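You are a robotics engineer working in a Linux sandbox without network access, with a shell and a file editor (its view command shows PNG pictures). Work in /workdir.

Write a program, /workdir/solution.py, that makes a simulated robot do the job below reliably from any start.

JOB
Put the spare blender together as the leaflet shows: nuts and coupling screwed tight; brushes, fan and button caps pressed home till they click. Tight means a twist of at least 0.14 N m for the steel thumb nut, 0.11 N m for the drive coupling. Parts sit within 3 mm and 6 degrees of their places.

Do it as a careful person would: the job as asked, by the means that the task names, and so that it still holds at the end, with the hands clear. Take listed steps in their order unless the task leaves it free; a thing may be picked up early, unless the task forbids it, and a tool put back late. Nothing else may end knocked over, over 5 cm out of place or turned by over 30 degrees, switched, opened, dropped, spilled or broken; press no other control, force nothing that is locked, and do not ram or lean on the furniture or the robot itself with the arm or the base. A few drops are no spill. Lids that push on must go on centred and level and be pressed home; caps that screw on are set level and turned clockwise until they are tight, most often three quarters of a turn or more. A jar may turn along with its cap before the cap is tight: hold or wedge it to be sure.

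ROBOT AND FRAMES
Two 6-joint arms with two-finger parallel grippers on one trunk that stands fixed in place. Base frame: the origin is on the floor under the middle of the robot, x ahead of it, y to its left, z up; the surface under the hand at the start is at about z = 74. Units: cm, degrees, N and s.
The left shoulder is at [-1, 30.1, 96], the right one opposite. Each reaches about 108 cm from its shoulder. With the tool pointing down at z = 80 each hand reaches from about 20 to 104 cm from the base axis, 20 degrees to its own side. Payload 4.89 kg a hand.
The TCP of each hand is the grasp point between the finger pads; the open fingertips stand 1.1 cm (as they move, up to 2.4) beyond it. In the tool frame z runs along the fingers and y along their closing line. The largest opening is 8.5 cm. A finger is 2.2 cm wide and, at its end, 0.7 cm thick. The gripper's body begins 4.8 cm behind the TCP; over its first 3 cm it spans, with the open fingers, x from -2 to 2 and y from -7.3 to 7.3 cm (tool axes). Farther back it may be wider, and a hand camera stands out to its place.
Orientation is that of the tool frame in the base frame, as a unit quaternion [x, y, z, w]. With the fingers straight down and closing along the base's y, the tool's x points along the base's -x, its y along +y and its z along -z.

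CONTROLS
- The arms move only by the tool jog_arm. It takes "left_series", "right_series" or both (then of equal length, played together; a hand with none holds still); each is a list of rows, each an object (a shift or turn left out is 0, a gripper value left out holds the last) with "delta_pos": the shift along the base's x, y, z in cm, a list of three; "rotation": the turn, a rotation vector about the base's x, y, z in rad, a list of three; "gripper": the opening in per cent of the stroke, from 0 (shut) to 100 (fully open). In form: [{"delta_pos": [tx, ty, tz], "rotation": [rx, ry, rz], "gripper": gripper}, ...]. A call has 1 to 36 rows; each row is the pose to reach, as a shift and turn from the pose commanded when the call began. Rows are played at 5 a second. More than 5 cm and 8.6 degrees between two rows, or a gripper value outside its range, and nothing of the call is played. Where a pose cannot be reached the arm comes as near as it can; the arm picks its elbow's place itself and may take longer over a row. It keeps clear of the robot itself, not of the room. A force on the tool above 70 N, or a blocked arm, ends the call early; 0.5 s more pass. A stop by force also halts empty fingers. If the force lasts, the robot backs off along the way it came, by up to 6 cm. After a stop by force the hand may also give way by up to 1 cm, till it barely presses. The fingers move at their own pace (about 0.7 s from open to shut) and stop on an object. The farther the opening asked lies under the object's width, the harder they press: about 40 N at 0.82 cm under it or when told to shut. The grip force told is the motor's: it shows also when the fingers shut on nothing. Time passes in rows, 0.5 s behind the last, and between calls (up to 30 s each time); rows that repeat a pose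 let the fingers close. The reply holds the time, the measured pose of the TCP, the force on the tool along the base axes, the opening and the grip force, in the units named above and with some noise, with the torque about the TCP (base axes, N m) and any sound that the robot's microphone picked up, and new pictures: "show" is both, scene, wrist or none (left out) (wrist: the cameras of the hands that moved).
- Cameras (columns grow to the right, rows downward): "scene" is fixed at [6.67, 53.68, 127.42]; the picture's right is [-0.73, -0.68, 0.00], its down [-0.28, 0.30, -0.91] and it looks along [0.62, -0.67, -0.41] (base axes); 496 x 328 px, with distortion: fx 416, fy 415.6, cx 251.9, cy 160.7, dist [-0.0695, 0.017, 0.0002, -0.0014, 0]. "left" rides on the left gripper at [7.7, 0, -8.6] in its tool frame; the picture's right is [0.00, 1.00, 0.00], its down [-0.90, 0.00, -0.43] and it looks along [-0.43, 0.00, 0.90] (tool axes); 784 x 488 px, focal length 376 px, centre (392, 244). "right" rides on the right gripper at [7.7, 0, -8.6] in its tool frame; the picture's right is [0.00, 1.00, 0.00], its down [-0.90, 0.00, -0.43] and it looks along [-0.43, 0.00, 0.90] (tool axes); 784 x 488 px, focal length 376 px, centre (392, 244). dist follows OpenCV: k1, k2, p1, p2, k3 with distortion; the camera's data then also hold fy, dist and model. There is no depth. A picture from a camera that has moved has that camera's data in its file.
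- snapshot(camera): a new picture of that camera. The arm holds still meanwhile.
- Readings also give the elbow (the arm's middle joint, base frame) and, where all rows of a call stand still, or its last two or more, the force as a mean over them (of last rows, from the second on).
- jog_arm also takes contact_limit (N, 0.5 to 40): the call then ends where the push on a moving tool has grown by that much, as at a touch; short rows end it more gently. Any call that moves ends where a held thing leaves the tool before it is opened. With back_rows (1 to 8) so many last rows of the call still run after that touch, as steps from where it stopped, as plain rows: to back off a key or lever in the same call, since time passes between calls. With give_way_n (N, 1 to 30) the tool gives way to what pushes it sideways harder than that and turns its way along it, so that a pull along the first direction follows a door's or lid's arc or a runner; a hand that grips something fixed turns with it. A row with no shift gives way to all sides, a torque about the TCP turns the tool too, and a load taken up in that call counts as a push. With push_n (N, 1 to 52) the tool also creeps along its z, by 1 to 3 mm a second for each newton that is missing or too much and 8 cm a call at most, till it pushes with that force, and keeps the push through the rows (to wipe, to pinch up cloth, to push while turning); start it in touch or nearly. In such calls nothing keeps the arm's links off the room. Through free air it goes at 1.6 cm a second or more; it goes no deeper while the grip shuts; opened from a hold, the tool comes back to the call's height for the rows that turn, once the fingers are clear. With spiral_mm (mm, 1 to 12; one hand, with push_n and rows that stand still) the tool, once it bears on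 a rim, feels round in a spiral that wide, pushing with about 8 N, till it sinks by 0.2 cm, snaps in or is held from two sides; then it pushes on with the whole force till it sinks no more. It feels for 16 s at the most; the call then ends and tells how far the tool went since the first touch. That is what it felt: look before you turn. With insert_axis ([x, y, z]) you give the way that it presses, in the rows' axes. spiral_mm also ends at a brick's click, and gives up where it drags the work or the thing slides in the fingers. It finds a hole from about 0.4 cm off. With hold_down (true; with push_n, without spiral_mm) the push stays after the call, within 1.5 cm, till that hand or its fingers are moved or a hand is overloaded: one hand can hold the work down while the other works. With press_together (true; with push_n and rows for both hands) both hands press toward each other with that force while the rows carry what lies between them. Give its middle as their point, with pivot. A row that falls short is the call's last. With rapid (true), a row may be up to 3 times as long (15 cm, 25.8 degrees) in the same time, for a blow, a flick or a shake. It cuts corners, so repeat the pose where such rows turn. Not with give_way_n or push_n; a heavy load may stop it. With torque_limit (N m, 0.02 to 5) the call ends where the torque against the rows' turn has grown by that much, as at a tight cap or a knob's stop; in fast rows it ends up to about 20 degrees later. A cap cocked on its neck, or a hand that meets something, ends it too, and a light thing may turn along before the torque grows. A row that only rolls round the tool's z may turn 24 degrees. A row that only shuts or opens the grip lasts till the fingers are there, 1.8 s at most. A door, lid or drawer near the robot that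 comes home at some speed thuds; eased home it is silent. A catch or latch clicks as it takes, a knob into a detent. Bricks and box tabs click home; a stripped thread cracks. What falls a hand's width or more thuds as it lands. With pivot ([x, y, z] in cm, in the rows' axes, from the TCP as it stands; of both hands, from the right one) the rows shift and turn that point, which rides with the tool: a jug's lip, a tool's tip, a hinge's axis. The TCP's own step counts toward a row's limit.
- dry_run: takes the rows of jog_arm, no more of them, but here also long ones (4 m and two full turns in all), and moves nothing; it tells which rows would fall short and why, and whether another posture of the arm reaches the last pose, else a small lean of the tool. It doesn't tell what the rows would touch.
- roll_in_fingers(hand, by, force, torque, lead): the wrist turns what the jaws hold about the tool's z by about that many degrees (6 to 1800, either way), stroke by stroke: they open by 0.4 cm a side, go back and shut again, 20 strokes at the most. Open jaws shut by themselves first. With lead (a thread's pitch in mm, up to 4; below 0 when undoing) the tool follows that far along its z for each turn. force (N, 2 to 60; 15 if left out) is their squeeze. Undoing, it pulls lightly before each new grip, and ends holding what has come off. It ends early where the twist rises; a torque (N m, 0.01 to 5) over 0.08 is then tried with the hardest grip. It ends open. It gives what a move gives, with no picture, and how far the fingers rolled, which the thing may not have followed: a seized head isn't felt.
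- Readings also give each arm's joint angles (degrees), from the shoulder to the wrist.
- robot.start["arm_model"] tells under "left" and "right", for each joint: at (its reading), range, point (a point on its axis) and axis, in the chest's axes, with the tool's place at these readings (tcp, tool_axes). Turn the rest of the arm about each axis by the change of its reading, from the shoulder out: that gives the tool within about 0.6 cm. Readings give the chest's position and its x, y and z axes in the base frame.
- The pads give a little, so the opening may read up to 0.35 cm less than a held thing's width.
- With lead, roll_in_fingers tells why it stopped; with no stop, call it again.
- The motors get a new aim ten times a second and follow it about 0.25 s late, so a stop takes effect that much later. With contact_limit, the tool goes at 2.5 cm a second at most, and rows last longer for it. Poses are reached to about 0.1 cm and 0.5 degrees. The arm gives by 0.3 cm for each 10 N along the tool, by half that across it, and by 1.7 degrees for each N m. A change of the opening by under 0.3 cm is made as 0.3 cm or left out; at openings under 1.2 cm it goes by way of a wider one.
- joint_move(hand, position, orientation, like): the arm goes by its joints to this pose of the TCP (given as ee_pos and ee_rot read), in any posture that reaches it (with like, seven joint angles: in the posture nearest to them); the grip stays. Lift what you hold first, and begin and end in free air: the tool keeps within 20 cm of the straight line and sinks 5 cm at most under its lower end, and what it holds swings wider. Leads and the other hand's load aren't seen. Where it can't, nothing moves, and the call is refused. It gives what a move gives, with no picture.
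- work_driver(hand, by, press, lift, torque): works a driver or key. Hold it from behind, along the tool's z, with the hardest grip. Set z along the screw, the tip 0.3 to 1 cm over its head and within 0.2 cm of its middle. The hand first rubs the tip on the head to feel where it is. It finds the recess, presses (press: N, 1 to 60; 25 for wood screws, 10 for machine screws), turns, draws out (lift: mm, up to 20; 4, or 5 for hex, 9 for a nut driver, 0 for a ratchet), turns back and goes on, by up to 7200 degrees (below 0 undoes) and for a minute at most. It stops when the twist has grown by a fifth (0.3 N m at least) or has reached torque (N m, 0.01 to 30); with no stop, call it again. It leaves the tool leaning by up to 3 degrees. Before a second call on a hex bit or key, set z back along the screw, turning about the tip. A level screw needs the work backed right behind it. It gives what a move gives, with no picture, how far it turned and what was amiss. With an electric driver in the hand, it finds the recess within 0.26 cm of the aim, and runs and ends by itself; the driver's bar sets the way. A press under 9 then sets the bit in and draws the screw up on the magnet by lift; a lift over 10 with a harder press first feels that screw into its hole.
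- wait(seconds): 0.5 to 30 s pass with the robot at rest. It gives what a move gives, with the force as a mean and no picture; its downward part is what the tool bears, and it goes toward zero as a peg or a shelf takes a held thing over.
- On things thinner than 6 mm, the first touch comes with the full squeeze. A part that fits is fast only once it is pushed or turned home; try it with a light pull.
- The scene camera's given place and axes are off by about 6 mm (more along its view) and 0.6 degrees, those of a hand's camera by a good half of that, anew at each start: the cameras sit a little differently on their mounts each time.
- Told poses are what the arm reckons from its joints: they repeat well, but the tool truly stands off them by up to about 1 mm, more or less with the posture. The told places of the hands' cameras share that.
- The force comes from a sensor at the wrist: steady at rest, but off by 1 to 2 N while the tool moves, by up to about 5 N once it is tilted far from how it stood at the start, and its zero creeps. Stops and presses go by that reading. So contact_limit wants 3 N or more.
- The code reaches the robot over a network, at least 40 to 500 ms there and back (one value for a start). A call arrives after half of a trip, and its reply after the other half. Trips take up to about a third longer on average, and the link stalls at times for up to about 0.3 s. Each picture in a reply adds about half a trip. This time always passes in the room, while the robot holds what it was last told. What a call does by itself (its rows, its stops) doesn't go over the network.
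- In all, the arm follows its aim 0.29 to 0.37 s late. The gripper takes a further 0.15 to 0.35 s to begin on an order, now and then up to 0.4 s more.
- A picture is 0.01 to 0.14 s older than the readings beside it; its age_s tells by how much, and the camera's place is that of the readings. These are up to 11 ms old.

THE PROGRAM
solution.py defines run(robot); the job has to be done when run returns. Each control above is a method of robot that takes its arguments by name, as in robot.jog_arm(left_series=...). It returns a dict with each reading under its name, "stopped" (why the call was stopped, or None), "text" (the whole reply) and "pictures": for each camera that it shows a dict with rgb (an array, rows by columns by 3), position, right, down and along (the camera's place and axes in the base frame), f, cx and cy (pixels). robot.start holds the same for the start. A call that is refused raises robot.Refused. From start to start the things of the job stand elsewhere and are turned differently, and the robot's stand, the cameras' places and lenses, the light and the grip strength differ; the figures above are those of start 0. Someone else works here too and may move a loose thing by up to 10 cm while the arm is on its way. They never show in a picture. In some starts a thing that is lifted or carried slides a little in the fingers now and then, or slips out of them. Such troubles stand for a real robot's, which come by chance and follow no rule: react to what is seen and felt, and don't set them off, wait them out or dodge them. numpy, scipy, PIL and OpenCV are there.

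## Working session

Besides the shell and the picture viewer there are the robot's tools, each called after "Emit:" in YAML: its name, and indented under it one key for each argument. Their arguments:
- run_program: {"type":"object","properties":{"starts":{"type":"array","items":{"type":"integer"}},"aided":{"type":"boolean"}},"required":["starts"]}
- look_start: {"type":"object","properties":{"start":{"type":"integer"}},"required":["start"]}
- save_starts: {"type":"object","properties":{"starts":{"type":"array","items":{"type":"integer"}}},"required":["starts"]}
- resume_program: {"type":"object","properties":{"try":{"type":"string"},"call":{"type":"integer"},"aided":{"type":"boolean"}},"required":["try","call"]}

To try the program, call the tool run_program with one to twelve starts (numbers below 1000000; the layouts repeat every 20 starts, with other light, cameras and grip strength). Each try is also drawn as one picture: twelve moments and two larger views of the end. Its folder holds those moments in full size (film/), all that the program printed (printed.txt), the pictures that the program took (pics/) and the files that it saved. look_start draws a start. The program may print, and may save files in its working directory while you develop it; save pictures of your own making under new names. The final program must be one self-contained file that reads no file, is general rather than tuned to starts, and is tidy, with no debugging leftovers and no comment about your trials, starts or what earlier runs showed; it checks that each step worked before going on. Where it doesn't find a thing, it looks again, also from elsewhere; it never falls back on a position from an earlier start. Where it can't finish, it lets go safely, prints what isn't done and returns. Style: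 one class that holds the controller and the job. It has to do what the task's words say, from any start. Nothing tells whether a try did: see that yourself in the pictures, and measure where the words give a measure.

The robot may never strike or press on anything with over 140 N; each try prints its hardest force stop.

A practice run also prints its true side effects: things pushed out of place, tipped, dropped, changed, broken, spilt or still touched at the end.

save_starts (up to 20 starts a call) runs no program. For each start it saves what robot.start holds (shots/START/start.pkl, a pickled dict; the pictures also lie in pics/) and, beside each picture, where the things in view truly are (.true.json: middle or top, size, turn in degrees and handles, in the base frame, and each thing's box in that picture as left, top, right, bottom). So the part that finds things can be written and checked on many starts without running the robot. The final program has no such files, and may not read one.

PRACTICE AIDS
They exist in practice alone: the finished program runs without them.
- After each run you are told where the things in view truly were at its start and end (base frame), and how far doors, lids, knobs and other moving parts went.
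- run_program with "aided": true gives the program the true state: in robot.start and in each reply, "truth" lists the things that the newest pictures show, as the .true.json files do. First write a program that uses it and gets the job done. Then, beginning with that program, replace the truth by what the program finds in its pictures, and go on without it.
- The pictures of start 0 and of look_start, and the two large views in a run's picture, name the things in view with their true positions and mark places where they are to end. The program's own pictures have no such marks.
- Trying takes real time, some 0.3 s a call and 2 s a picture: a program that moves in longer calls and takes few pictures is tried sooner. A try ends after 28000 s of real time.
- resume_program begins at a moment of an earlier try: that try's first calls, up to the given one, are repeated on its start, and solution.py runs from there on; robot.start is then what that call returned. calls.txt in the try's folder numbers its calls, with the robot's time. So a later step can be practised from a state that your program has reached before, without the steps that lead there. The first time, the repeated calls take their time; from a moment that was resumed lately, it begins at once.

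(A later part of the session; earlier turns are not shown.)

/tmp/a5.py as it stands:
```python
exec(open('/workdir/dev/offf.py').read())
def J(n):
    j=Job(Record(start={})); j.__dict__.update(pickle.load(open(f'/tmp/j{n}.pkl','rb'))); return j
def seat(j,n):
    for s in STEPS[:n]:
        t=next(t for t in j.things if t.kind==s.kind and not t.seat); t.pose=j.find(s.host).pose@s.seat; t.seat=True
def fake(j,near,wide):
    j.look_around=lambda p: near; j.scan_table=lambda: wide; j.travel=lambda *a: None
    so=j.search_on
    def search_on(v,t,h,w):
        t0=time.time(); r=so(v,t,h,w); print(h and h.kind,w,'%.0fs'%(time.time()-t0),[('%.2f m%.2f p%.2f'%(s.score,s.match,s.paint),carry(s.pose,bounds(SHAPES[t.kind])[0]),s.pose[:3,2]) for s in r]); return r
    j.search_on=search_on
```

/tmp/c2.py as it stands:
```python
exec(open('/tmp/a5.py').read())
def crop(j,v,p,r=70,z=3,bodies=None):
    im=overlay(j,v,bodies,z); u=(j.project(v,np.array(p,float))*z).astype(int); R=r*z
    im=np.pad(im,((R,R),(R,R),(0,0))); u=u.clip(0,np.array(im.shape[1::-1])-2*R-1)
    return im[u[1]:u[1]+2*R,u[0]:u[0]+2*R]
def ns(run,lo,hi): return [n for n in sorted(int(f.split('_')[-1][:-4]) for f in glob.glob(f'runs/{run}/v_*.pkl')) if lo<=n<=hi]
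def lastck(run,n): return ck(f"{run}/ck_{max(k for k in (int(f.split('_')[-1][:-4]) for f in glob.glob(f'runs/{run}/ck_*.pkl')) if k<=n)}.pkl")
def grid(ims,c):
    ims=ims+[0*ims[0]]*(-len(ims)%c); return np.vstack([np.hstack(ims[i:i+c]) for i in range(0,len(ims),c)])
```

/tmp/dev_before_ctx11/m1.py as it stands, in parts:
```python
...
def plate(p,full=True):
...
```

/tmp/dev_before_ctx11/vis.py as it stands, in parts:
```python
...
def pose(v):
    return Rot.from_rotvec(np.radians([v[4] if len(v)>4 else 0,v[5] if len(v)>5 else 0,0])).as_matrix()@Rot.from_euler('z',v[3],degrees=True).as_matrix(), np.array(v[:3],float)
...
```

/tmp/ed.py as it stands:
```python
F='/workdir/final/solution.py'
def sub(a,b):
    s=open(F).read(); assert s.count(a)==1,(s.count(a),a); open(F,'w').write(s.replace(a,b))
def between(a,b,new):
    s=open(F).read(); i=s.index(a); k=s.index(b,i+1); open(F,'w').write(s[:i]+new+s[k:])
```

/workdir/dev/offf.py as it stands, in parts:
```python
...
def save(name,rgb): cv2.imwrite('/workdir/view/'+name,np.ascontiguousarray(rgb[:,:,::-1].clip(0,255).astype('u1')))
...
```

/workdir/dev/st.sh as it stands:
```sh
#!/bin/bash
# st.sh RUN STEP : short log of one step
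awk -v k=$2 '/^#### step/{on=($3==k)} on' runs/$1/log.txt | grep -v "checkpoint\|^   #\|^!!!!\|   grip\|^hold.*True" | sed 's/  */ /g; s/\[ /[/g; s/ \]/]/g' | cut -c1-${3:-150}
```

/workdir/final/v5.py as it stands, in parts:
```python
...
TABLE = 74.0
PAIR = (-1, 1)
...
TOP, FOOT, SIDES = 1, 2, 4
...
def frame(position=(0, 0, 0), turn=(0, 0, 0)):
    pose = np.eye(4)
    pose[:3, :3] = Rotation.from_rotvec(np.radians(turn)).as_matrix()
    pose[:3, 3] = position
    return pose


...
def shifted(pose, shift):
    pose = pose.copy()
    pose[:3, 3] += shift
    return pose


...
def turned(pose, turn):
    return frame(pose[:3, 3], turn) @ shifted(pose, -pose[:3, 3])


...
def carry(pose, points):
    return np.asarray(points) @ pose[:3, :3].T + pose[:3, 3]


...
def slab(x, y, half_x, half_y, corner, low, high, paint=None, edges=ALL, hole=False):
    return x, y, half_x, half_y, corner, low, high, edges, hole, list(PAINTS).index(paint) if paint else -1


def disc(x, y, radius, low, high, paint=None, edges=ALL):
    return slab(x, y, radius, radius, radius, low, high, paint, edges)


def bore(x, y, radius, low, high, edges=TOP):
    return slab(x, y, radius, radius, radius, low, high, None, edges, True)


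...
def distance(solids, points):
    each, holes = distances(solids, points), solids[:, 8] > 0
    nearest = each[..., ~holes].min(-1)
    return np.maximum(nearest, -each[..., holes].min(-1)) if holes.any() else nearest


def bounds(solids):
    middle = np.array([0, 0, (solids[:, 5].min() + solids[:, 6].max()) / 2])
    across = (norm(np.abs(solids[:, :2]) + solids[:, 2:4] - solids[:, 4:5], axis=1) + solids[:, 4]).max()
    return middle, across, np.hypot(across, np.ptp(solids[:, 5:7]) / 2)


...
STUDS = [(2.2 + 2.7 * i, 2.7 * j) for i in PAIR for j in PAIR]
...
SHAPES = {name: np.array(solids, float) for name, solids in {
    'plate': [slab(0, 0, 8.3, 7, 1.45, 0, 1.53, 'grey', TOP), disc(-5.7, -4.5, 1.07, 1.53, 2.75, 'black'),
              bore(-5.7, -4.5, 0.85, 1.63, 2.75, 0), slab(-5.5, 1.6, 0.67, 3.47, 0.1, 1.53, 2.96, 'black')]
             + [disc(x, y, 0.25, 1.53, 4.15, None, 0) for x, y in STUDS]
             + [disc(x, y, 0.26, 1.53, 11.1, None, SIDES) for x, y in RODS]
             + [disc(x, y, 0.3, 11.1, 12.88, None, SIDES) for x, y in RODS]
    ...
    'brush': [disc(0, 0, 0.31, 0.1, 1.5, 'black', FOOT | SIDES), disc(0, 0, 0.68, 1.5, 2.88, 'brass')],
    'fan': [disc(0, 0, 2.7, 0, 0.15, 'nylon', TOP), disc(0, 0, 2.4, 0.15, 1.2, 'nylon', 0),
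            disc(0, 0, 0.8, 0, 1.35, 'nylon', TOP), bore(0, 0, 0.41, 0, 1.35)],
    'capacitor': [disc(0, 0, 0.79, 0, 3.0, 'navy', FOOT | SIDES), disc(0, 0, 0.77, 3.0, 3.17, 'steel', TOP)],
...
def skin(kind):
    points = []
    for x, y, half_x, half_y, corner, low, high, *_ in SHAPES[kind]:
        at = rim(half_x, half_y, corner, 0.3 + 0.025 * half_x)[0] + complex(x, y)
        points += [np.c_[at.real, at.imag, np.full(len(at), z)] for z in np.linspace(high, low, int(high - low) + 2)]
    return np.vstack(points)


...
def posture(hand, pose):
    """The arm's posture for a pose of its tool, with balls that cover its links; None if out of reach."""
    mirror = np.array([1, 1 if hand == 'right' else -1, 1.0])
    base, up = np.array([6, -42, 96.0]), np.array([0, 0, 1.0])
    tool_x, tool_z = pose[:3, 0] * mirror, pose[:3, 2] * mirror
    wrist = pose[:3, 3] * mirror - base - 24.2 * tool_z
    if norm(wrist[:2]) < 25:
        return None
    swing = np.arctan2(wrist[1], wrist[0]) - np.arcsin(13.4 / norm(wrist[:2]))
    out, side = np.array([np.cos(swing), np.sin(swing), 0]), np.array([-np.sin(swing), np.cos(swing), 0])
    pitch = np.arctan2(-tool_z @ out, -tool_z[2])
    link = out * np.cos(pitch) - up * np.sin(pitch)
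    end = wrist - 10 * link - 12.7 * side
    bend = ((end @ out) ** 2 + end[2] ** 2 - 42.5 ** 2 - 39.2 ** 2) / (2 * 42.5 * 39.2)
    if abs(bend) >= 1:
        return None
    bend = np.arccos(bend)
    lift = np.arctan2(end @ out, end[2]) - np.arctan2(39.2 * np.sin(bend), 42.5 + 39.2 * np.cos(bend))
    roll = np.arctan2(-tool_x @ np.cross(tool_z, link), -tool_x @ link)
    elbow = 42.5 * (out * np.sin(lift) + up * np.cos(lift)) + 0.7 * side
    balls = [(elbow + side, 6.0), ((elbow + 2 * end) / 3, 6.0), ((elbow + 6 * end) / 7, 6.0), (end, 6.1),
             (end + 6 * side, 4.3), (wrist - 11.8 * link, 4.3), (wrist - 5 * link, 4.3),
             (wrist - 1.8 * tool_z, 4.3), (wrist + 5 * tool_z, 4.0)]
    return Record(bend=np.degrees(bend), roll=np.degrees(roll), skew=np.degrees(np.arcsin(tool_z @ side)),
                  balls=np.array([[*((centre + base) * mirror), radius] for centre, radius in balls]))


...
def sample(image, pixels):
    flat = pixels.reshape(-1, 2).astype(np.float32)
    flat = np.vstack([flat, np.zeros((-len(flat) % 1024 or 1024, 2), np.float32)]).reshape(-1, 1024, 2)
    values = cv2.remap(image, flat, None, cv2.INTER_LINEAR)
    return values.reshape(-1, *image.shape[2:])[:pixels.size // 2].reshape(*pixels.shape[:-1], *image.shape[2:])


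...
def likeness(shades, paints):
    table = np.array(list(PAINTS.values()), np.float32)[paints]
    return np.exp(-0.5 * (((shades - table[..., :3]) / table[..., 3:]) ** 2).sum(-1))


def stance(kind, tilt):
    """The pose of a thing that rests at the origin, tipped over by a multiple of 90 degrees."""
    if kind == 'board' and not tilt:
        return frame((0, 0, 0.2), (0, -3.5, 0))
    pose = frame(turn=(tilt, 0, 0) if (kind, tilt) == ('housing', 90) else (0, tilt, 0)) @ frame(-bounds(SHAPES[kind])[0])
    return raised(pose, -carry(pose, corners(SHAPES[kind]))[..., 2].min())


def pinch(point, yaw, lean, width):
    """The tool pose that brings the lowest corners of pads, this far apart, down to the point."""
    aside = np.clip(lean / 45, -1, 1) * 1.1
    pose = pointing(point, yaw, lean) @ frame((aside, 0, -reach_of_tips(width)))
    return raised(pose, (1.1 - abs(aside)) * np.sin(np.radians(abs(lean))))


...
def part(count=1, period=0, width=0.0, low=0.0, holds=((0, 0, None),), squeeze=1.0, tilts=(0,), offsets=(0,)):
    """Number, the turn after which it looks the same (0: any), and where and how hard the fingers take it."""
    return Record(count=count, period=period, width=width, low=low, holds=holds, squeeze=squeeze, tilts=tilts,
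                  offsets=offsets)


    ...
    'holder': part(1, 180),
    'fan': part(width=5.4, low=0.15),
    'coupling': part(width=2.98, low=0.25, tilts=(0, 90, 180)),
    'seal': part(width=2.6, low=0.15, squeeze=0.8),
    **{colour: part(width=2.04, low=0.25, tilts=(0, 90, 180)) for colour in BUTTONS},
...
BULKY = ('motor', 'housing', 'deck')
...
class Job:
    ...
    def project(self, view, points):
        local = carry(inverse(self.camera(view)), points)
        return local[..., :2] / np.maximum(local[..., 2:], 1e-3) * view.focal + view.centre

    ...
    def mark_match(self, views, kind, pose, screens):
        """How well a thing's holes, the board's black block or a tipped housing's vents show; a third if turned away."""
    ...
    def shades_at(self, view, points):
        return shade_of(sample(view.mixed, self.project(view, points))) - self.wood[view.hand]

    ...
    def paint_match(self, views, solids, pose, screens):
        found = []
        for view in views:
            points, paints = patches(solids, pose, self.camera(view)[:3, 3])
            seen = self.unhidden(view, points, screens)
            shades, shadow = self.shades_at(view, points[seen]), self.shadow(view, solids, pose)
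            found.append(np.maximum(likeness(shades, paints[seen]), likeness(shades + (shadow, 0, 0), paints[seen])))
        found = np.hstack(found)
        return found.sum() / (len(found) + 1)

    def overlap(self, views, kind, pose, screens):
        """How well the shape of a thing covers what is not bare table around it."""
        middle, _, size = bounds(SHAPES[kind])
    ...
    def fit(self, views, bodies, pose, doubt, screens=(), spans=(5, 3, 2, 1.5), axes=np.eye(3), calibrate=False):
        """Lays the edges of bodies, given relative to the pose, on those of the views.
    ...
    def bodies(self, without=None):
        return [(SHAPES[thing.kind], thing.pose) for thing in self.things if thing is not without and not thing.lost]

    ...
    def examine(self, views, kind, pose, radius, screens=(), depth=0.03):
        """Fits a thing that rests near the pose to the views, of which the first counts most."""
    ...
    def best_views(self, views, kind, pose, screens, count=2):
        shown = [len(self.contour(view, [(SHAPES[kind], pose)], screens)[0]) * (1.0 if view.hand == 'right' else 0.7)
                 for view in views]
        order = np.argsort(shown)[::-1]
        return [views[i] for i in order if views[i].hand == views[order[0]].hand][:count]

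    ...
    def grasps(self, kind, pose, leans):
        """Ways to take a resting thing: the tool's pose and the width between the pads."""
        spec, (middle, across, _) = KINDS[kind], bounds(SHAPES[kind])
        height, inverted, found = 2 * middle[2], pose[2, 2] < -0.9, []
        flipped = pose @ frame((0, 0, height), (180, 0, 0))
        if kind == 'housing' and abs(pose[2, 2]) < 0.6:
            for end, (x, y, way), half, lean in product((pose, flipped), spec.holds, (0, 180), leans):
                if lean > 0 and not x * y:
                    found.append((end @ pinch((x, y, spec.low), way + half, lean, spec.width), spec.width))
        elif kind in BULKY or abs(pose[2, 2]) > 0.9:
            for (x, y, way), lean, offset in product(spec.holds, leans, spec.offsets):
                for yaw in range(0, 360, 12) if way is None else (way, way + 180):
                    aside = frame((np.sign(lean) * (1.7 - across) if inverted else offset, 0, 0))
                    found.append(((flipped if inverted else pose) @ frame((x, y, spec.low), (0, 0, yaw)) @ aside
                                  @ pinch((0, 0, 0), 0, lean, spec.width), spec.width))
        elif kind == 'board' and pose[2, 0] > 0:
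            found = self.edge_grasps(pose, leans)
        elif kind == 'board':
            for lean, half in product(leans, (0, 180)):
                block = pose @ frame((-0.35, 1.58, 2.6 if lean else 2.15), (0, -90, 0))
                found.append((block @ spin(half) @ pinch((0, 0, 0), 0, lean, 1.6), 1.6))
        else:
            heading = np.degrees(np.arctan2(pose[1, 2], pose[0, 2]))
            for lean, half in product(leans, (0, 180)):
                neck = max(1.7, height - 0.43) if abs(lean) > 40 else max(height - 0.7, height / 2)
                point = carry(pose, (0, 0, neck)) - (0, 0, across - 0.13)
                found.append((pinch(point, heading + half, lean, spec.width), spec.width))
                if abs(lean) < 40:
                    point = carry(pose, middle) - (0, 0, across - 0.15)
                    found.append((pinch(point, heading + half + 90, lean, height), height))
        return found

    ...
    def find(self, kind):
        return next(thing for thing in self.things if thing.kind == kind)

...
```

View /workdir/view/fan.png

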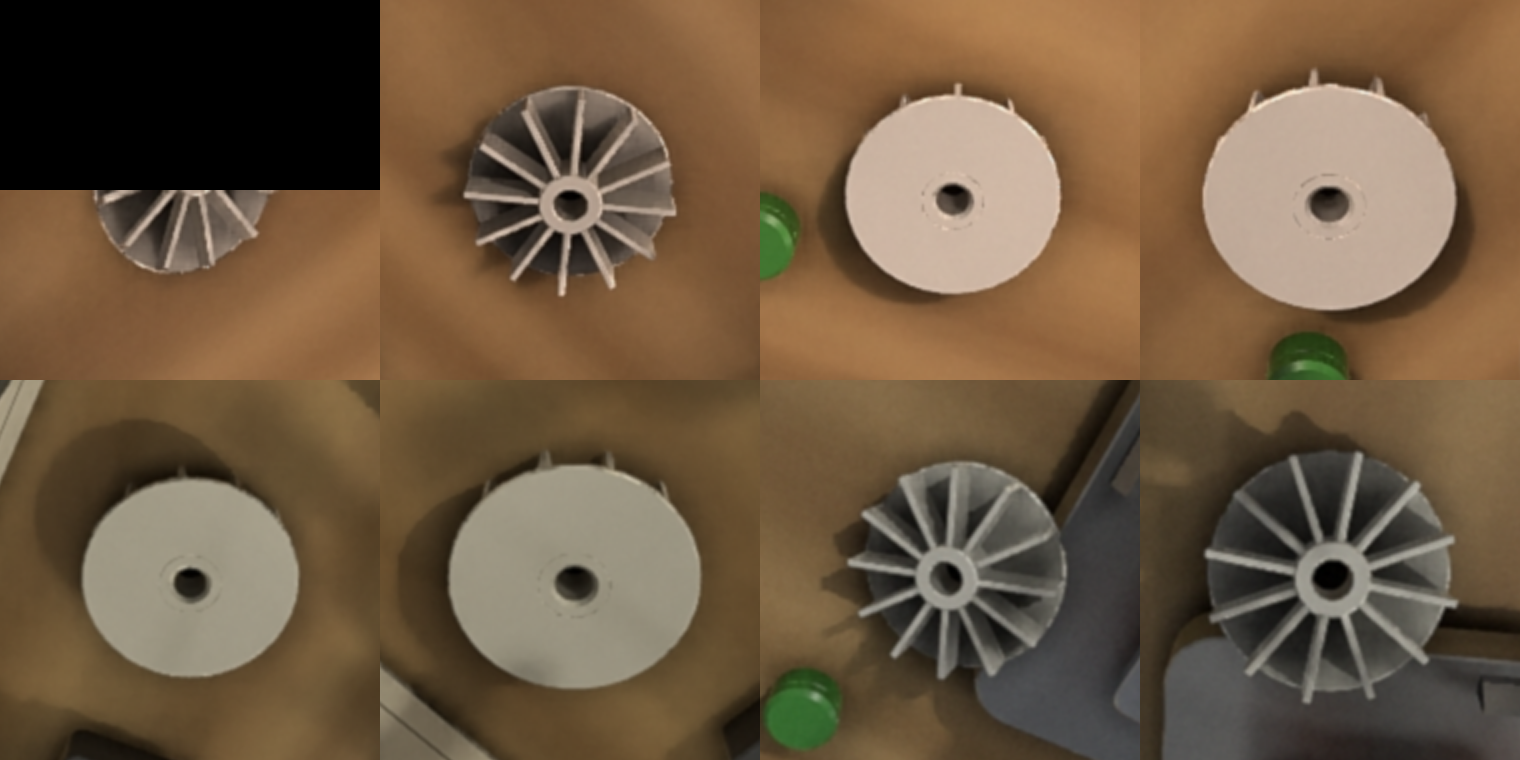

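```bash
cd /workdir; for c in "14 6" "10 5" "8 5" "6 6" "11 0" "14 8" "8 8" "6 9" "7 14"; do set -- $c; echo == $c; dev/st.sh 044_start$1 $2 190 | grep -A9 "^DROP" | head -9; done
```

```text
== 14 6
DROP brush from [58.08 -8.18 78.77] #416
MISHAP brush let go #416
search brush True [58.62 -7.97 78.94] [0. 0. 1.]
 TRUTH [([61.2, -18.6, 80.8], 1, 169.0), ([58.8, -6.4, 76.7], 90, 179.0)]
MISHAP brush the brush is not to be seen #463
search brush False [53.56 -17.85 78.41] [-0. 0. -1.]
 TRUTH [([61.2, -18.6, 80.8], 1, 169.0), ([58.8, -6.4, 76.7], 90, 179.0)]
plan brush right 91.38 [44. -22. 76.88] #508
MISHAP brush the brush is not where it was #510
== 10 5
DROP brush from [66.23 -13.31 83.64] #312
MISHAP brush let go #312
search brush False [58.78 -17.61 78.41] [-0. 0. -1.]
 TRUTH [([80.5, -7.4, 74.7], 90, -141.0), ([66.4, -13.6, 81.9], 11, 52.0)]
plan brush right 92.01 [49. -13.25 76.88] #359
MISHAP brush the brush is not where it was #363
search brush False [67.93 -16.17 76.19] [0.73 0.68 -0.]
 TRUTH [([80.5, -7.4, 74.7], 90, -141.0), ([66.4, -13.6, 81.9], 11, 52.0)]
MISHAP brush no hand can get at the brush #408
== 8 5
DROP brush from [70.89 -17.14 83.18] #309
MISHAP brush let go #309
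search brush False [70.67 -18.44 76.24] [0.1 0.99 -0.]
 TRUTH [([57.3, -29.7, 74.7], 90, 165.0), ([70.8, -17.0, 76.3], 90, 0.0)]
plan brush right 28.74 [68.67 -7.9 75.21] #356
seen [70.78 -18.44 76.24] [0.11 -0.01 0.01] False
plan brush right 26.02 [68.67 -7.9 75.21] #360
seen [70.76 -18.43 76.25] [-0.02 0.01 0.] True
MISHAP brush the fingers met something over the brush #368
== 6 6
DROP brush from [63.42 -6.58 78.21] #475
MISHAP brush let go #475
search brush False [64.75 -2.69 76.85] [0. 0. -1.]
 TRUTH [([61.2, -18.6, 80.8], 1, 16.0), ([64.8, -2.7, 75.4], 180, 62.0)]
plan brush right 57.33 [70.05 -1.05 74.68] #485
seen [64.76 -2.64 76.88] [0. 0.05 0.03] True
MISHAP brush the brush is not in the fingers #499
plan brush right 57.20 [70.05 -1.05 74.68] #501
seen [64.75 -2.65 76.88] [-0.01 -0.02 0.] True
== 11 0
DROP mount from [56.81 -22.46 83.2] #72
MISHAP mount let go #72
search mount False [55.3 -25.12 76.33] [-0.91 -0.42 -0.]
 TRUTH [([54.7, -25.3, 76.3], 90, 115.0), ([68.6, -0.9, 74.7], 0, 92.0), ([43.7, 6.1, 74.7], 0, -1.0), ([52.4, 18.1, 74.7], 0, 149.0)]
MISHAP mount no hand can get at the mount #82
search mount False [55.31 -25.14 76.28] [-0.92 -0.39 0.]
 TRUTH [([54.7, -25.3, 76.3], 90, 115.0), ([68.6, -0.9, 74.7], 0, 92.0), ([43.7, 6.1, 74.7], 0, -1.0), ([52.4, 18.1, 74.7], 0, 149.0)]
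MISHAP mount no hand can get at the mount #90
search mount False [54.86 -25.97 76.26] [-0.26 0.97 -0.]
== 14 8
DROP capacitor from [60.81 -10.25 85.42] #770
MISHAP capacitor let go #770
search capacitor False [69.52 -5.32 74.73] [-0.91 -0.42 0.]
 TRUTH [([68.1, -5.9, 74.8], 90, 114.0)]
plan capacitor right 2.06 makeshift [43.66 -23.44 74.97] #780
seen [69.53 -5.11 74.77] [0.01 0.21 0.04] True
MISHAP capacitor the capacitor is not in the fingers #795
plan capacitor right 2.86 makeshift [41.56 -22.66 74.97] #797
seen [68. -6.94 74.77] [-1.53 -1.83 -0.] False
== 8 8
DROP capacitor from [63.24 -26.49 81.57] #1065
MISHAP capacitor let go #1065
search capacitor False [62.34 -26.73 76.32] [0.89 0.45 0.]
 TRUTH [([63.8, -26.2, 77.8], 32, -168.0)]
plan capacitor right 8.05 makeshift [40.3 -23.51 74.97] #1112
MISHAP capacitor the capacitor is not where it was #1116
search capacitor False [63.57 -26.15 78.74] [0. -0. -1.]
 TRUTH [([63.8, -26.2, 77.8], 32, -168.0)]
plan capacitor right 91.67 [53.79 -29. 77.17] #1161
== 6 9
DROP board from [58.94 -18.19 88.53] #865
MISHAP board let go #865
search board True [53.38 -20.39 88.55] [-0. -0. 1.]
 TRUTH [([56.8, -17.6, 79.7], 26, -149.0)]
MISHAP board the board is not to be seen #912
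search board True [53.38 -20.39 88.55] [-0. -0. 1.]
 TRUTH [([56.8, -17.6, 79.7], 26, -149.0)]
MISHAP board the board is not to be seen #957
search board True [53.38 -20.39 88.55] [-0. -0. 1.]
== 7 14
DROP seal from [58.91 -11.9 89.01] #1204
MISHAP seal let go #1204
search seal True [62.61 -14.46 91.24] [0.01 -0. 1.]
 TRUTH [([45.6, 15.1, 75.2], 90, 102.0)]
MISHAP seal the seal is not to be seen #1253
search seal True [62.61 -14.46 91.24] [0.01 -0. 1.]
 TRUTH [([45.6, 15.1, 75.2], 90, 102.0)]
MISHAP seal the seal is not to be seen #1298
search seal True [62.61 -14.46 91.24] [0.01 -0. 1.]
```

```bash
cd /workdir; cat >> /tmp/c2.py <<'E'
CASES=[('044_start14',417,426,(58.8,-6.4,76.7),'brush',6),('044_start10',313,322,(66.4,-13.6,81.9),'brush',5),('044_start8',310,319,(70.8,-17,76.3),'brush',5),
('044_start11',73,82,(54.7,-25.3,76.3),'mount',0),('044_start14',771,780,(68.1,-5.9,74.8),'capacitor',8),('044_start8',1066,1075,(63.8,-26.2,77.8),'capacitor',8),
('044_start6',866,875,(56.8,-17.6,79.7),'board',9),('044_start8',761,770,(73.7,-30.9,75.6),'fan',7)]
E
cat > /tmp/c3.py <<'E'
exec(open('/tmp/c2.py').read())
ims=[]
for run,lo,hi,p,k,_ in CASES:
    j=lastck(run,lo+1); vs=[vw(j,run,n) for n in ns(run,lo,hi)]
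    vs.sort(key=lambda v:norm(j.project(v,np.array(p))-(392,200)))
    for v in vs[:2]: ims.append(crop(j,v,p,90,2))
save('cases.png',grid(ims,4))
E
python3 /tmp/c3.py
```

```text
(no output)
```

View /workdir/view/cases.png

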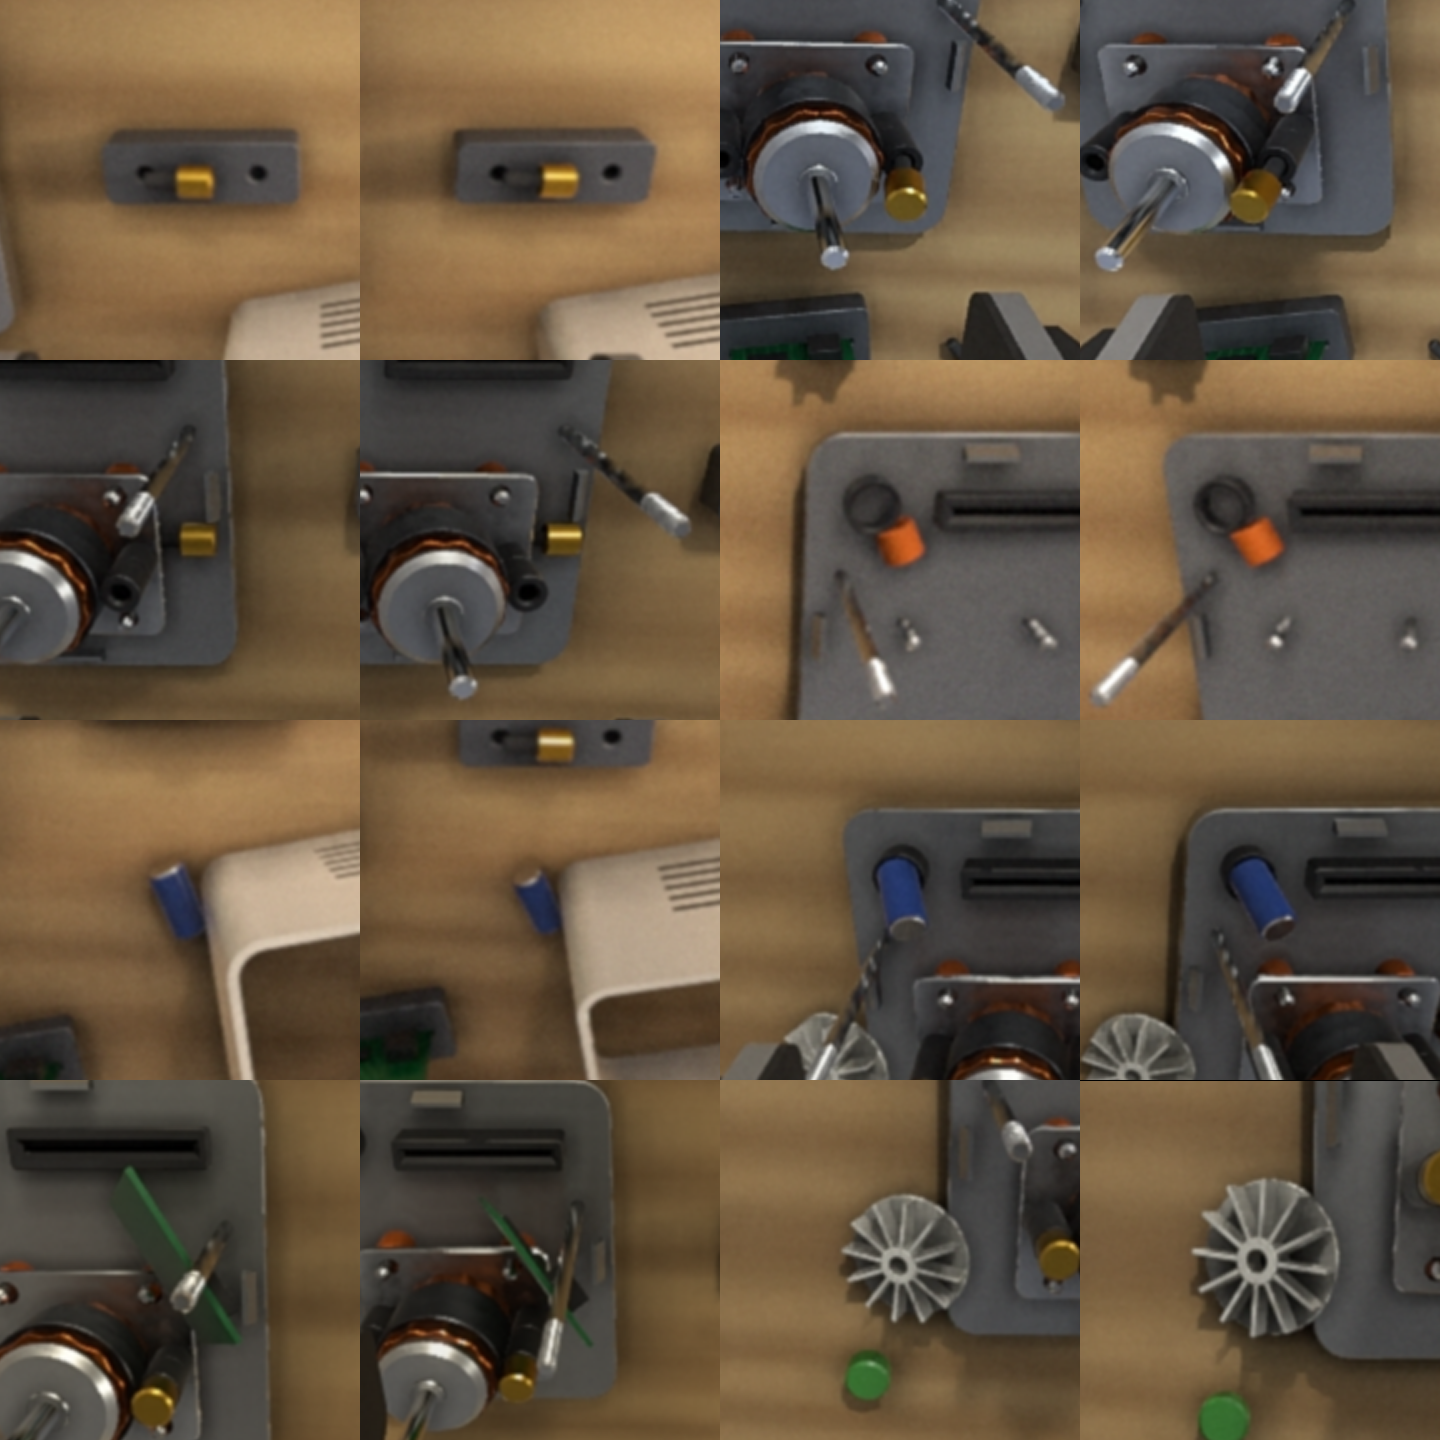

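```bash
cd /workdir; cat > /tmp/e1.py <<'E'
exec(open('/tmp/ed.py').read())
sub("""             (wrist - 1.8 * tool_z, 4.3), (wrist + 5 * tool_z, 4.0)]
""","""             (wrist - 1.8 * tool_z, 4.3), (wrist + 5 * tool_z, 4.0), *((13.4 * side + k * elbow, 6.0) for k in (0, 0.3, 0.6))]
""".replace("(wrist + 5 * tool_z, 4.0), *((13.4 * side + k * elbow, 6.0) for k in (0, 0.3, 0.6))]","(wrist + 5 * tool_z, 4.0)]\n    balls += [(13.4 * side + share * elbow, 6.0) for share in (0, 0.3, 0.6)]"))
sub("""'fan': part(width=5.4, low=0.15),""","""'fan': part(width=5.4, low=0.15, tilts=(0, 90, 180)),""")
sub("""'seal': part(width=2.6, low=0.15, squeeze=0.8),""","""'seal': part(width=2.6, low=0.15, squeeze=0.8, tilts=(0, 90)),""")
E
python3 /tmp/e1.py; cat > /tmp/c4.py <<'E'
exec(open('/tmp/c2.py').read())
base=SHAPES['fan'].copy()
V={'old':base}
b=base.copy(); b[3,7]=TOP|FOOT; V['borefoot']=b
b=np.vstack([b,disc(0,0,2.62,0,0.1,None,FOOT)]); V['inner']=b
b=V['borefoot'].copy(); b[0,7]=TOP|FOOT; V['both']=b
for run,lo,hi,p,inv in (('044_start15',425,431,(71.2,-33.3,74),0),('044_start6',567,573,(76.4,-21.2,74),0),('044_start7',528,534,(47.87,-22.85,74),0),('044_start15',454,457,(55.6,-35,74),1),('044_start6',602,605,(77,-21.6,74),1),('044_start7',557,560,(46.4,-18.3,74),1),('044_start15',444,453,(55.6,-35,74),1)):
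    j=lastck(run,lo+1); vs=[vw(j,run,n) for n in ns(run,lo,hi)][::-1]; t=j.find('fan'); scr=j.bodies(t)
    for name,sh in V.items():
        SHAPES['fan']=sh; skin.cache_clear(); out=[]
        for tilt in (0,180):
            o=j.examine(vs,'fan',frame(p)@stance('fan',tilt),1.2,scr,0.15)
            out.append('%d m%.2f p%.2f o%.2f k%.2f %s'%(tilt,o.match,o.paint,j.overlap(vs,'fan',o.pose,scr),j.mark_match(vs,'fan',o.pose,scr),o.pose[:3,3]))
        print(run[4:],inv,name.ljust(9),' | '.join(out))
E
python3 /tmp/c4.py
```

```text
start15 0 old       0 m0.68 p0.66 o0.93 k0.84 [ 71.21 -33.3   74.17] | 180 m0.70 p0.67 o0.92 k0.15 [ 71.2 -33.3  74.5]
start15 0 borefoot  0 m0.66 p0.66 o0.93 k0.71 [ 71.21 -33.3   74.17] | 180 m0.57 p0.67 o0.93 k0.12 [ 71.2  -33.29  74.52]
start15 0 inner     0 m0.66 p0.66 o0.93 k0.71 [ 71.21 -33.3   74.17] | 180 m0.44 p0.67 o0.93 k0.11 [ 71.18 -33.28  74.53]
start15 0 both      0 m0.70 p0.66 o0.92 k0.71 [ 71.22 -33.3   74.17] | 180 m0.47 p0.67 o0.93 k0.12 [ 71.19 -33.28  74.51]
start6 0 old       0 m0.64 p0.76 o0.91 k0.84 [ 76.4  -21.19  73.97] | 180 m0.59 p0.77 o0.90 k0.20 [ 76.34 -21.12  74.62]
start6 0 borefoot  0 m0.62 p0.76 o0.91 k0.72 [ 76.4  -21.19  73.97] | 180 m0.43 p0.74 o0.87 k0.24 [ 76.27 -21.03  74.95]
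start6 0 inner     0 m0.62 p0.76 o0.91 k0.72 [ 76.4  -21.19  73.97] | 180 m0.27 p0.73 o0.86 k0.24 [ 76.24 -20.99  75.06]
start6 0 both      0 m0.65 p0.76 o0.91 k0.73 [ 76.41 -21.2   73.98] | 180 m0.32 p0.75 o0.89 k0.19 [ 76.29 -21.07  74.83]
start7 0 old       0 m0.65 p0.63 o0.89 k0.86 [ 47.87 -22.83  74.01] | 180 m0.40 p0.60 o0.85 k0.27 [ 47.76 -23.01  74.96]
start7 0 borefoot  0 m0.64 p0.63 o0.89 k0.76 [ 47.87 -22.83  74.01] | 180 m0.36 p0.59 o0.85 k0.25 [ 47.76 -23.02  74.97]
start7 0 inner     0 m0.64 p0.63 o0.89 k0.76 [ 47.87 -22.83  74.01] | 180 m0.20 p0.58 o0.82 k0.34 [ 47.7  -23.01  75.11]
start7 0 both      0 m0.66 p0.63 o0.89 k0.75 [ 47.87 -22.83  74.03] | 180 m0.23 p0.58 o0.83 k0.34 [ 47.69 -22.99  75.07]
start15 1 old       0 m0.36 p0.29 o0.79 k0.82 [ 55.53 -35.    74.08] | 180 m0.87 p0.30 o0.95 k0.42 [ 55.51 -34.99  75.6 ]
start15 1 borefoot  0 m0.35 p0.29 o0.79 k0.72 [ 55.54 -35.    74.09] | 180 m0.85 p0.30 o0.95 k0.66 [ 55.52 -35.    75.55]
start15 1 inner     0 m0.35 p0.29 o0.79 k0.72 [ 55.54 -35.    74.09] | 180 m0.77 p0.30 o0.96 k0.56 [ 55.5  -34.99  75.64]
start15 1 both      0 m0.38 p0.29 o0.80 k0.69 [ 55.54 -35.01  74.12] | 180 m0.91 p0.30 o0.94 k0.74 [ 55.51 -34.99  75.49]
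start6 1 old       0 m0.39 p0.48 o0.78 k0.81 [ 76.98 -21.48  73.85] | 180 m0.87 p0.50 o0.93 k0.17 [ 76.97 -21.51  75.33]
start6 1 borefoot  0 m0.37 p0.48 o0.78 k0.65 [ 76.98 -21.48  73.86] | 180 m0.86 p0.50 o0.93 k0.64 [ 76.97 -21.51  75.27]
start6 1 inner     0 m0.37 p0.48 o0.78 k0.65 [ 76.98 -21.48  73.86] | 180 m0.76 p0.50 o0.94 k0.53 [ 76.96 -21.55  75.43]
start6 1 both      0 m0.41 p0.48 o0.80 k0.54 [ 76.97 -21.46  73.92] | 180 m0.92 p0.50 o0.93 k0.67 [ 76.97 -21.52  75.26]
start7 1 old       0 m0.40 p0.43 o0.79 k0.82 [ 46.37 -18.31  73.94] | 180 m0.89 p0.46 o0.94 k0.46 [ 46.35 -18.31  75.45]
start7 1 borefoot  0 m0.39 p0.43 o0.79 k0.71 [ 46.37 -18.31  73.95] | 180 m0.87 p0.46 o0.94 k0.72 [ 46.35 -18.31  75.39]
start7 1 inner     0 m0.39 p0.43 o0.79 k0.71 [ 46.37 -18.31  73.95] | 180 m0.77 p0.46 o0.94 k0.66 [ 46.33 -18.33  75.52]
start7 1 both      0 m0.43 p0.44 o0.80 k0.65 [ 46.41 -18.29  73.91] | 180 m0.92 p0.46 o0.94 k0.73 [ 46.34 -18.31  75.36]
start15 1 old       0 m0.10 p0.31 o0.69 k0.08 [ 54.96 -36.02  73.97] | 180 m0.87 p0.35 o0.92 k0.51 [ 55.49 -34.97  75.49]
start15 1 borefoot  0 m0.09 p0.31 o0.69 k0.07 [ 54.95 -36.03  73.96] | 180 m0.85 p0.34 o0.91 k0.75 [ 55.49 -34.98  75.42]
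start15 1 inner     0 m0.09 p0.31 o0.69 k0.07 [ 54.95 -36.03  73.96] | 180 m0.11 p0.29 o0.69 k0.03 [ 54.94 -35.59  75.33]
start15 1 both      0 m0.13 p0.31 o0.70 k0.04 [ 55.08 -36.03  74.02] | 180 m0.10 p0.29 o0.69 k0.03 [ 54.95 -35.57  75.36]
```

```bash
cd /workdir; cat > /tmp/e1.py <<'E'
exec(open('/tmp/ed.py').read())
sub("""disc(0, 0, 2.7, 0, 0.15, 'nylon', TOP), disc""","""disc(0, 0, 2.7, 0, 0.15, 'nylon', TOP | FOOT), disc""")
sub("""bore(0, 0, 0.41, 0, 1.35)],""","""bore(0, 0, 0.41, 0, 1.35, TOP | FOOT)],""")
sub("""        elif kind in BULKY or abs(pose[2, 2]) > 0.9:
""","""        elif kind in BULKY or abs(pose[2, 2]) > 0.9:
            low = min(spec.low, 0.25) if inverted and not spec.period else spec.low
""")
sub("np.sign(lean) * (1.7 - across) if inverted","np.sign(lean) * max(1.7 - across, 0) if inverted")
sub("(flipped if inverted else pose) @ frame((x, y, spec.low), (0, 0, yaw))","(flipped if inverted else pose) @ frame((x, y, low), (0, 0, yaw))")
between("""            heading = np.degrees(np.arctan2(pose[1, 2], pose[0, 2]))
            for lean, half""","""        return found

    @staticmethod
    def makeshift""","""            heading, under = np.degrees(np.arctan2(pose[1, 2], pose[0, 2])), (0, 0, min(across - 0.13, 1.3))
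            for lean, half in product(leans, (0, 180)):
                neck = max(1.7, height - 0.43) if abs(lean) > 40 else max(height - 0.7, height / 2)
                found.append((pinch(carry(pose, (0, 0, neck)) - under, heading + half, lean, spec.width), spec.width))
                if abs(lean) < 40 and abs(pose[2, 2]) < 0.15:
                    found.append((pinch(carry(pose, middle) - under, heading + half + 90, lean, height), height))
""")
E
python3 /tmp/e1.py; cat > /tmp/c3.py <<'E'
exec(open('/tmp/c2.py').read())
run='044_start11'; j=lastck(run,74); vs=[vw(j,run,n) for n in ns(run,73,82)]
ims=[]
L=np.array([slab(7.55*i,0,.3,1,0,1.53,2.3) for i in PAIR]+[slab(0,6.25*i,1,.3,0,1.53,2.3) for i in PAIR])
for q in ((-7.5,0,2),(7.5,0,2),(0,6.2,2),(0,-6.2,2)):
    p=carry(j.plate.pose,q)
    for v in vs[:4]: ims.append(crop(j,v,p,32,5,[(L,j.plate.pose)]))
save('lugs.png',grid(ims,4))
E
python3 /tmp/c3.py
```

```text
(no output)
```

View /workdir/view/lugs.png

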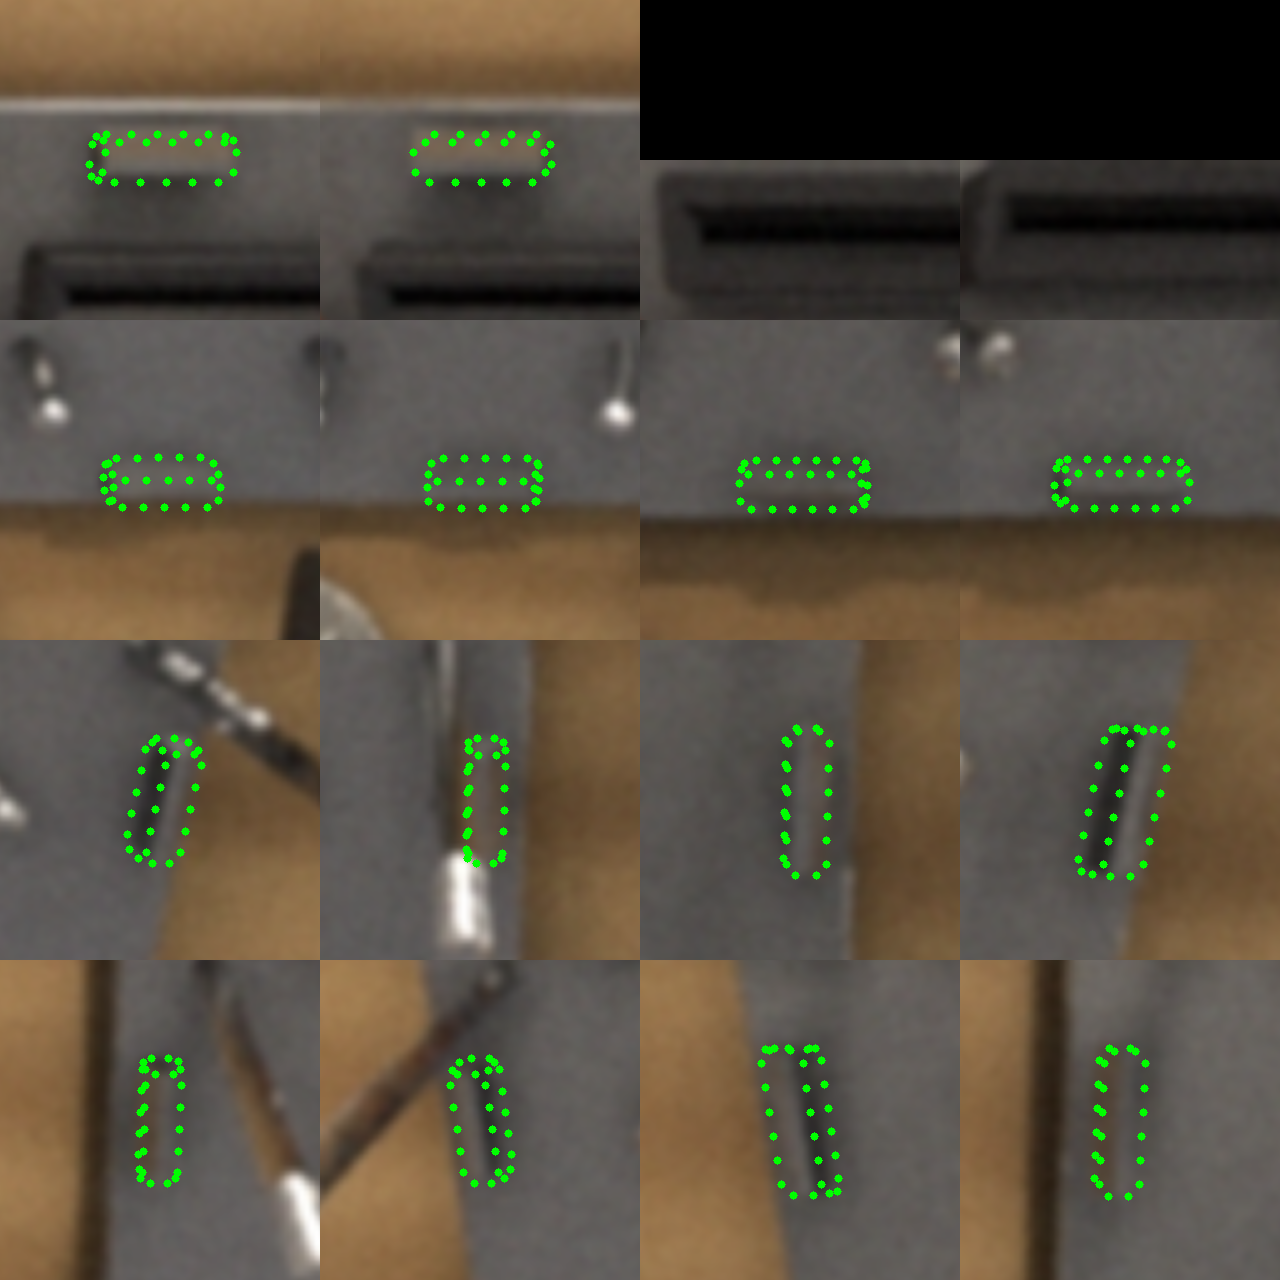

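```bash
cd /workdir; cat > /tmp/e1.py <<'E'
exec(open('/tmp/ed.py').read())
sub("""             + [disc(x, y, 0.25, 1.53, 4.15, None, 0) for x, y in STUDS]
""","""             + [slab(7.55 * j, 0, 0.3, 1, 0, 1.53, 2.3, None, 0) for j in PAIR]
             + [slab(0, 6.25 * j, 1, 0.3, 0, 1.53, 2.3, None, 0) for j in PAIR]
             + [disc(x, y, 0.25, 1.53, 4.15, None, 0) for x, y in STUDS]
""")
E
python3 /tmp/e1.py; cat > /tmp/c5.py <<'E'
exec(open('/tmp/c2.py').read())
from scipy.ndimage import gaussian_filter
def paint_spots(self, views, thing, count):
    solids=SHAPES[thing.kind]
    paint=int(solids[(solids[:,2]*solids[:,3]*(solids[:,6]-solids[:,5])).argmax(),9])
    grid=np.moveaxis(np.mgrid[-11:11:0.4,-11:11:0.4,0.5:15:0.4],0,-1)+(*thing.pose[:2,3],TABLE)
    votes=seen=0
    for view in views:
        clear=sample(view.clear,self.project(view,grid))>127
        votes,seen=votes+likeness(self.shades_at(view,grid),paint)*clear,seen+clear
    score=gaussian_filter(votes/np.maximum(seen,3),1)
    grid,score=grid[score>0.1],score[score>0.1]
    for s,p in self.bodies():
        score[distance(s,carry(inverse(p),grid))<0.1]=0
    out=[]
    for _ in range(count):
        if score.max(initial=0)>0:
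            out.append((grid[score.argmax()],score.max()))
            score[norm(grid-out[-1][0],axis=1)<3]=0
    return out
def anyhow(self,views,kind,point,screens):
    body=[(SHAPES[kind],frame(-bounds(SHAPES[kind])[0]))]; size=bounds(SHAPES[kind])[2]
    best=Record(pose=frame(point),merit=0); rng=np.random.default_rng(0)
    for n in range(70):
        stray=rng.normal(size=6)
        guess=frame(point+0.2*size*stray[:3],120*stray[3:]) if n<45 else shifted(turned(best.pose,12*stray[3:]),0.15*size*stray[:3])
        f=self.fit(views,body,guess,(0.6,0.6,0.6,20,20,20),screens,(12,9,6,4,3,2))
        if f.match>best.merit:
            f.paint=self.paint_match(views,SHAPES[kind],f.pose@body[0][1],screens); f.merit=f.match*f.paint; f.n=n
            if f.merit>best.merit: best=f
    best.middle=best.pose[:3,3]; best.pose=best.pose@body[0][1]
    return best
if __name__=='__main__':
  ims=[]
  for run,lo,hi,p,k,_ in CASES:
    j=lastck(run,lo+1); vs=[vw(j,run,n) for n in ns(run,lo,hi)][:4]; t=next(t for t in j.things if t.kind==k and t.fallen); t.lost=True; scr=j.bodies()
    t0=time.time(); sp=paint_spots(j,vs,t,2); print(run,k,p,len(vs),'%.1fs'%(time.time()-t0))
    for q,s in sp:
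        t0=time.time(); b=anyhow(j,j.best_views(vs,k,frame(q),scr,4),k,q,scr)
        if b.merit: print('   ',q,'%.2f'%s,'->',b.middle,'tilt %.0f m%.2f p%.2f o%.2f k%.2f n%d c%d %.0fs'%(np.degrees(np.arccos(b.pose[2,2])),b.match,b.paint,j.overlap(vs,k,b.pose,scr),j.mark_match(vs,k,b.pose,scr),b.n,b.count,time.time()-t0))
E
python3 /tmp/c5.py
```

```text
044_start14 brush (58.8, -6.4, 76.7) 4 0.1s
    [ 60.82 -18.97  82.5 ] 0.62 -> [ 61.26 -18.86  80.71] tilt 6 m0.80 p0.71 o0.37 k0.33 n64 c73 5s
    [58.82 -5.77 76.5 ] 0.61 -> [58.89 -5.53 76.15] tilt 14 m0.59 p0.65 o0.08 k0.33 n49 c89 5s
044_start10 brush (66.4, -13.6, 81.9) 4 0.1s
    [ 66.76 -13.86  82.9 ] 0.60 -> [ 66.45 -13.53  81.97] tilt 10 m0.77 p0.62 o0.16 k0.33 n47 c121 5s
    [ 76.76 -10.26  83.3 ] 0.26 -> [ 75.59 -11.12  84.84] tilt 48 m0.22 p0.15 o0.08 k0.33 n68 c81 4s
044_start8 brush (70.8, -17, 76.3) 4 0.1s
    [ 70.52 -16.4   76.9 ] 0.61 -> [ 69.97 -16.21  76.45] tilt 84 m0.41 p0.59 o0.27 k0.33 n55 c142 5s
    [ 70.12 -15.6   80.1 ] 0.23 -> [ 69.87 -15.48  78.26] tilt 20 m0.21 p0.23 o0.09 k0.33 n53 c102 5s
044_start11 mount (54.7, -25.3, 76.3) 4 0.1s
    [ 54.73 -25.32  76.1 ] 0.67 -> [ 54.66 -25.41  76.35] tilt 91 m0.80 p0.70 o0.70 k0.37 n46 c140 6s
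    [ 54.33 -24.92  79.3 ] 0.27 -> [ 54.71 -25.39  76.32] tilt 86 m0.79 p0.70 o0.70 k0.33 n51 c141 5s
044_start14 capacitor (68.1, -5.9, 74.8) 4 0.1s
    [68.45 -5.9  74.5 ] 0.86 -> [68.09 -5.99 74.72] tilt 88 m0.61 p0.68 o0.72 k0.33 n59 c102 5s
    [66.85 -6.7  77.3 ] 0.58 -> [68.67 -5.75 74.49] tilt 115 m0.50 p0.75 o0.73 k0.33 n65 c114 5s
044_start8 capacitor (63.8, -26.2, 77.8) 4 0.2s
    [ 63.4 -26.3  76.9] 0.80 -> [ 63.63 -26.16  77.73] tilt 35 m0.76 p0.77 o0.50 k0.33 n25 c141 5s
    [ 63.  -25.9  80.1] 0.55 -> [ 63.72 -26.14  77.72] tilt 31 m0.76 p0.75 o0.56 k0.33 n46 c156 5s
044_start6 board (56.8, -17.6, 79.7) 4 0.1s
    [ 55.18 -18.59  80.1 ] 0.55 -> [ 56.96 -17.93  79.87] tilt 26 m0.76 p0.64 o0.76 k0.29 n54 c329 6s
    [ 58.38 -16.59  79.7 ] 0.47 -> [ 58.64 -16.07  80.19] tilt 148 m0.25 p0.45 o0.49 k0.22 n3 c312 7s
044_start8 fan (73.7, -30.9, 75.6) 4 0.3s
    [ 71.98 -30.06  76.5 ] 0.84 -> [ 75.34 -29.17  73.57] tilt 87 m0.41 p0.72 o0.40 k0.07 n59 c169 6s
    [ 75.18 -30.46  75.7 ] 0.82 -> [ 73.66 -30.79  75.64] tilt 21 m0.68 p0.73 o0.88 k0.80 n51 c329 6s
```

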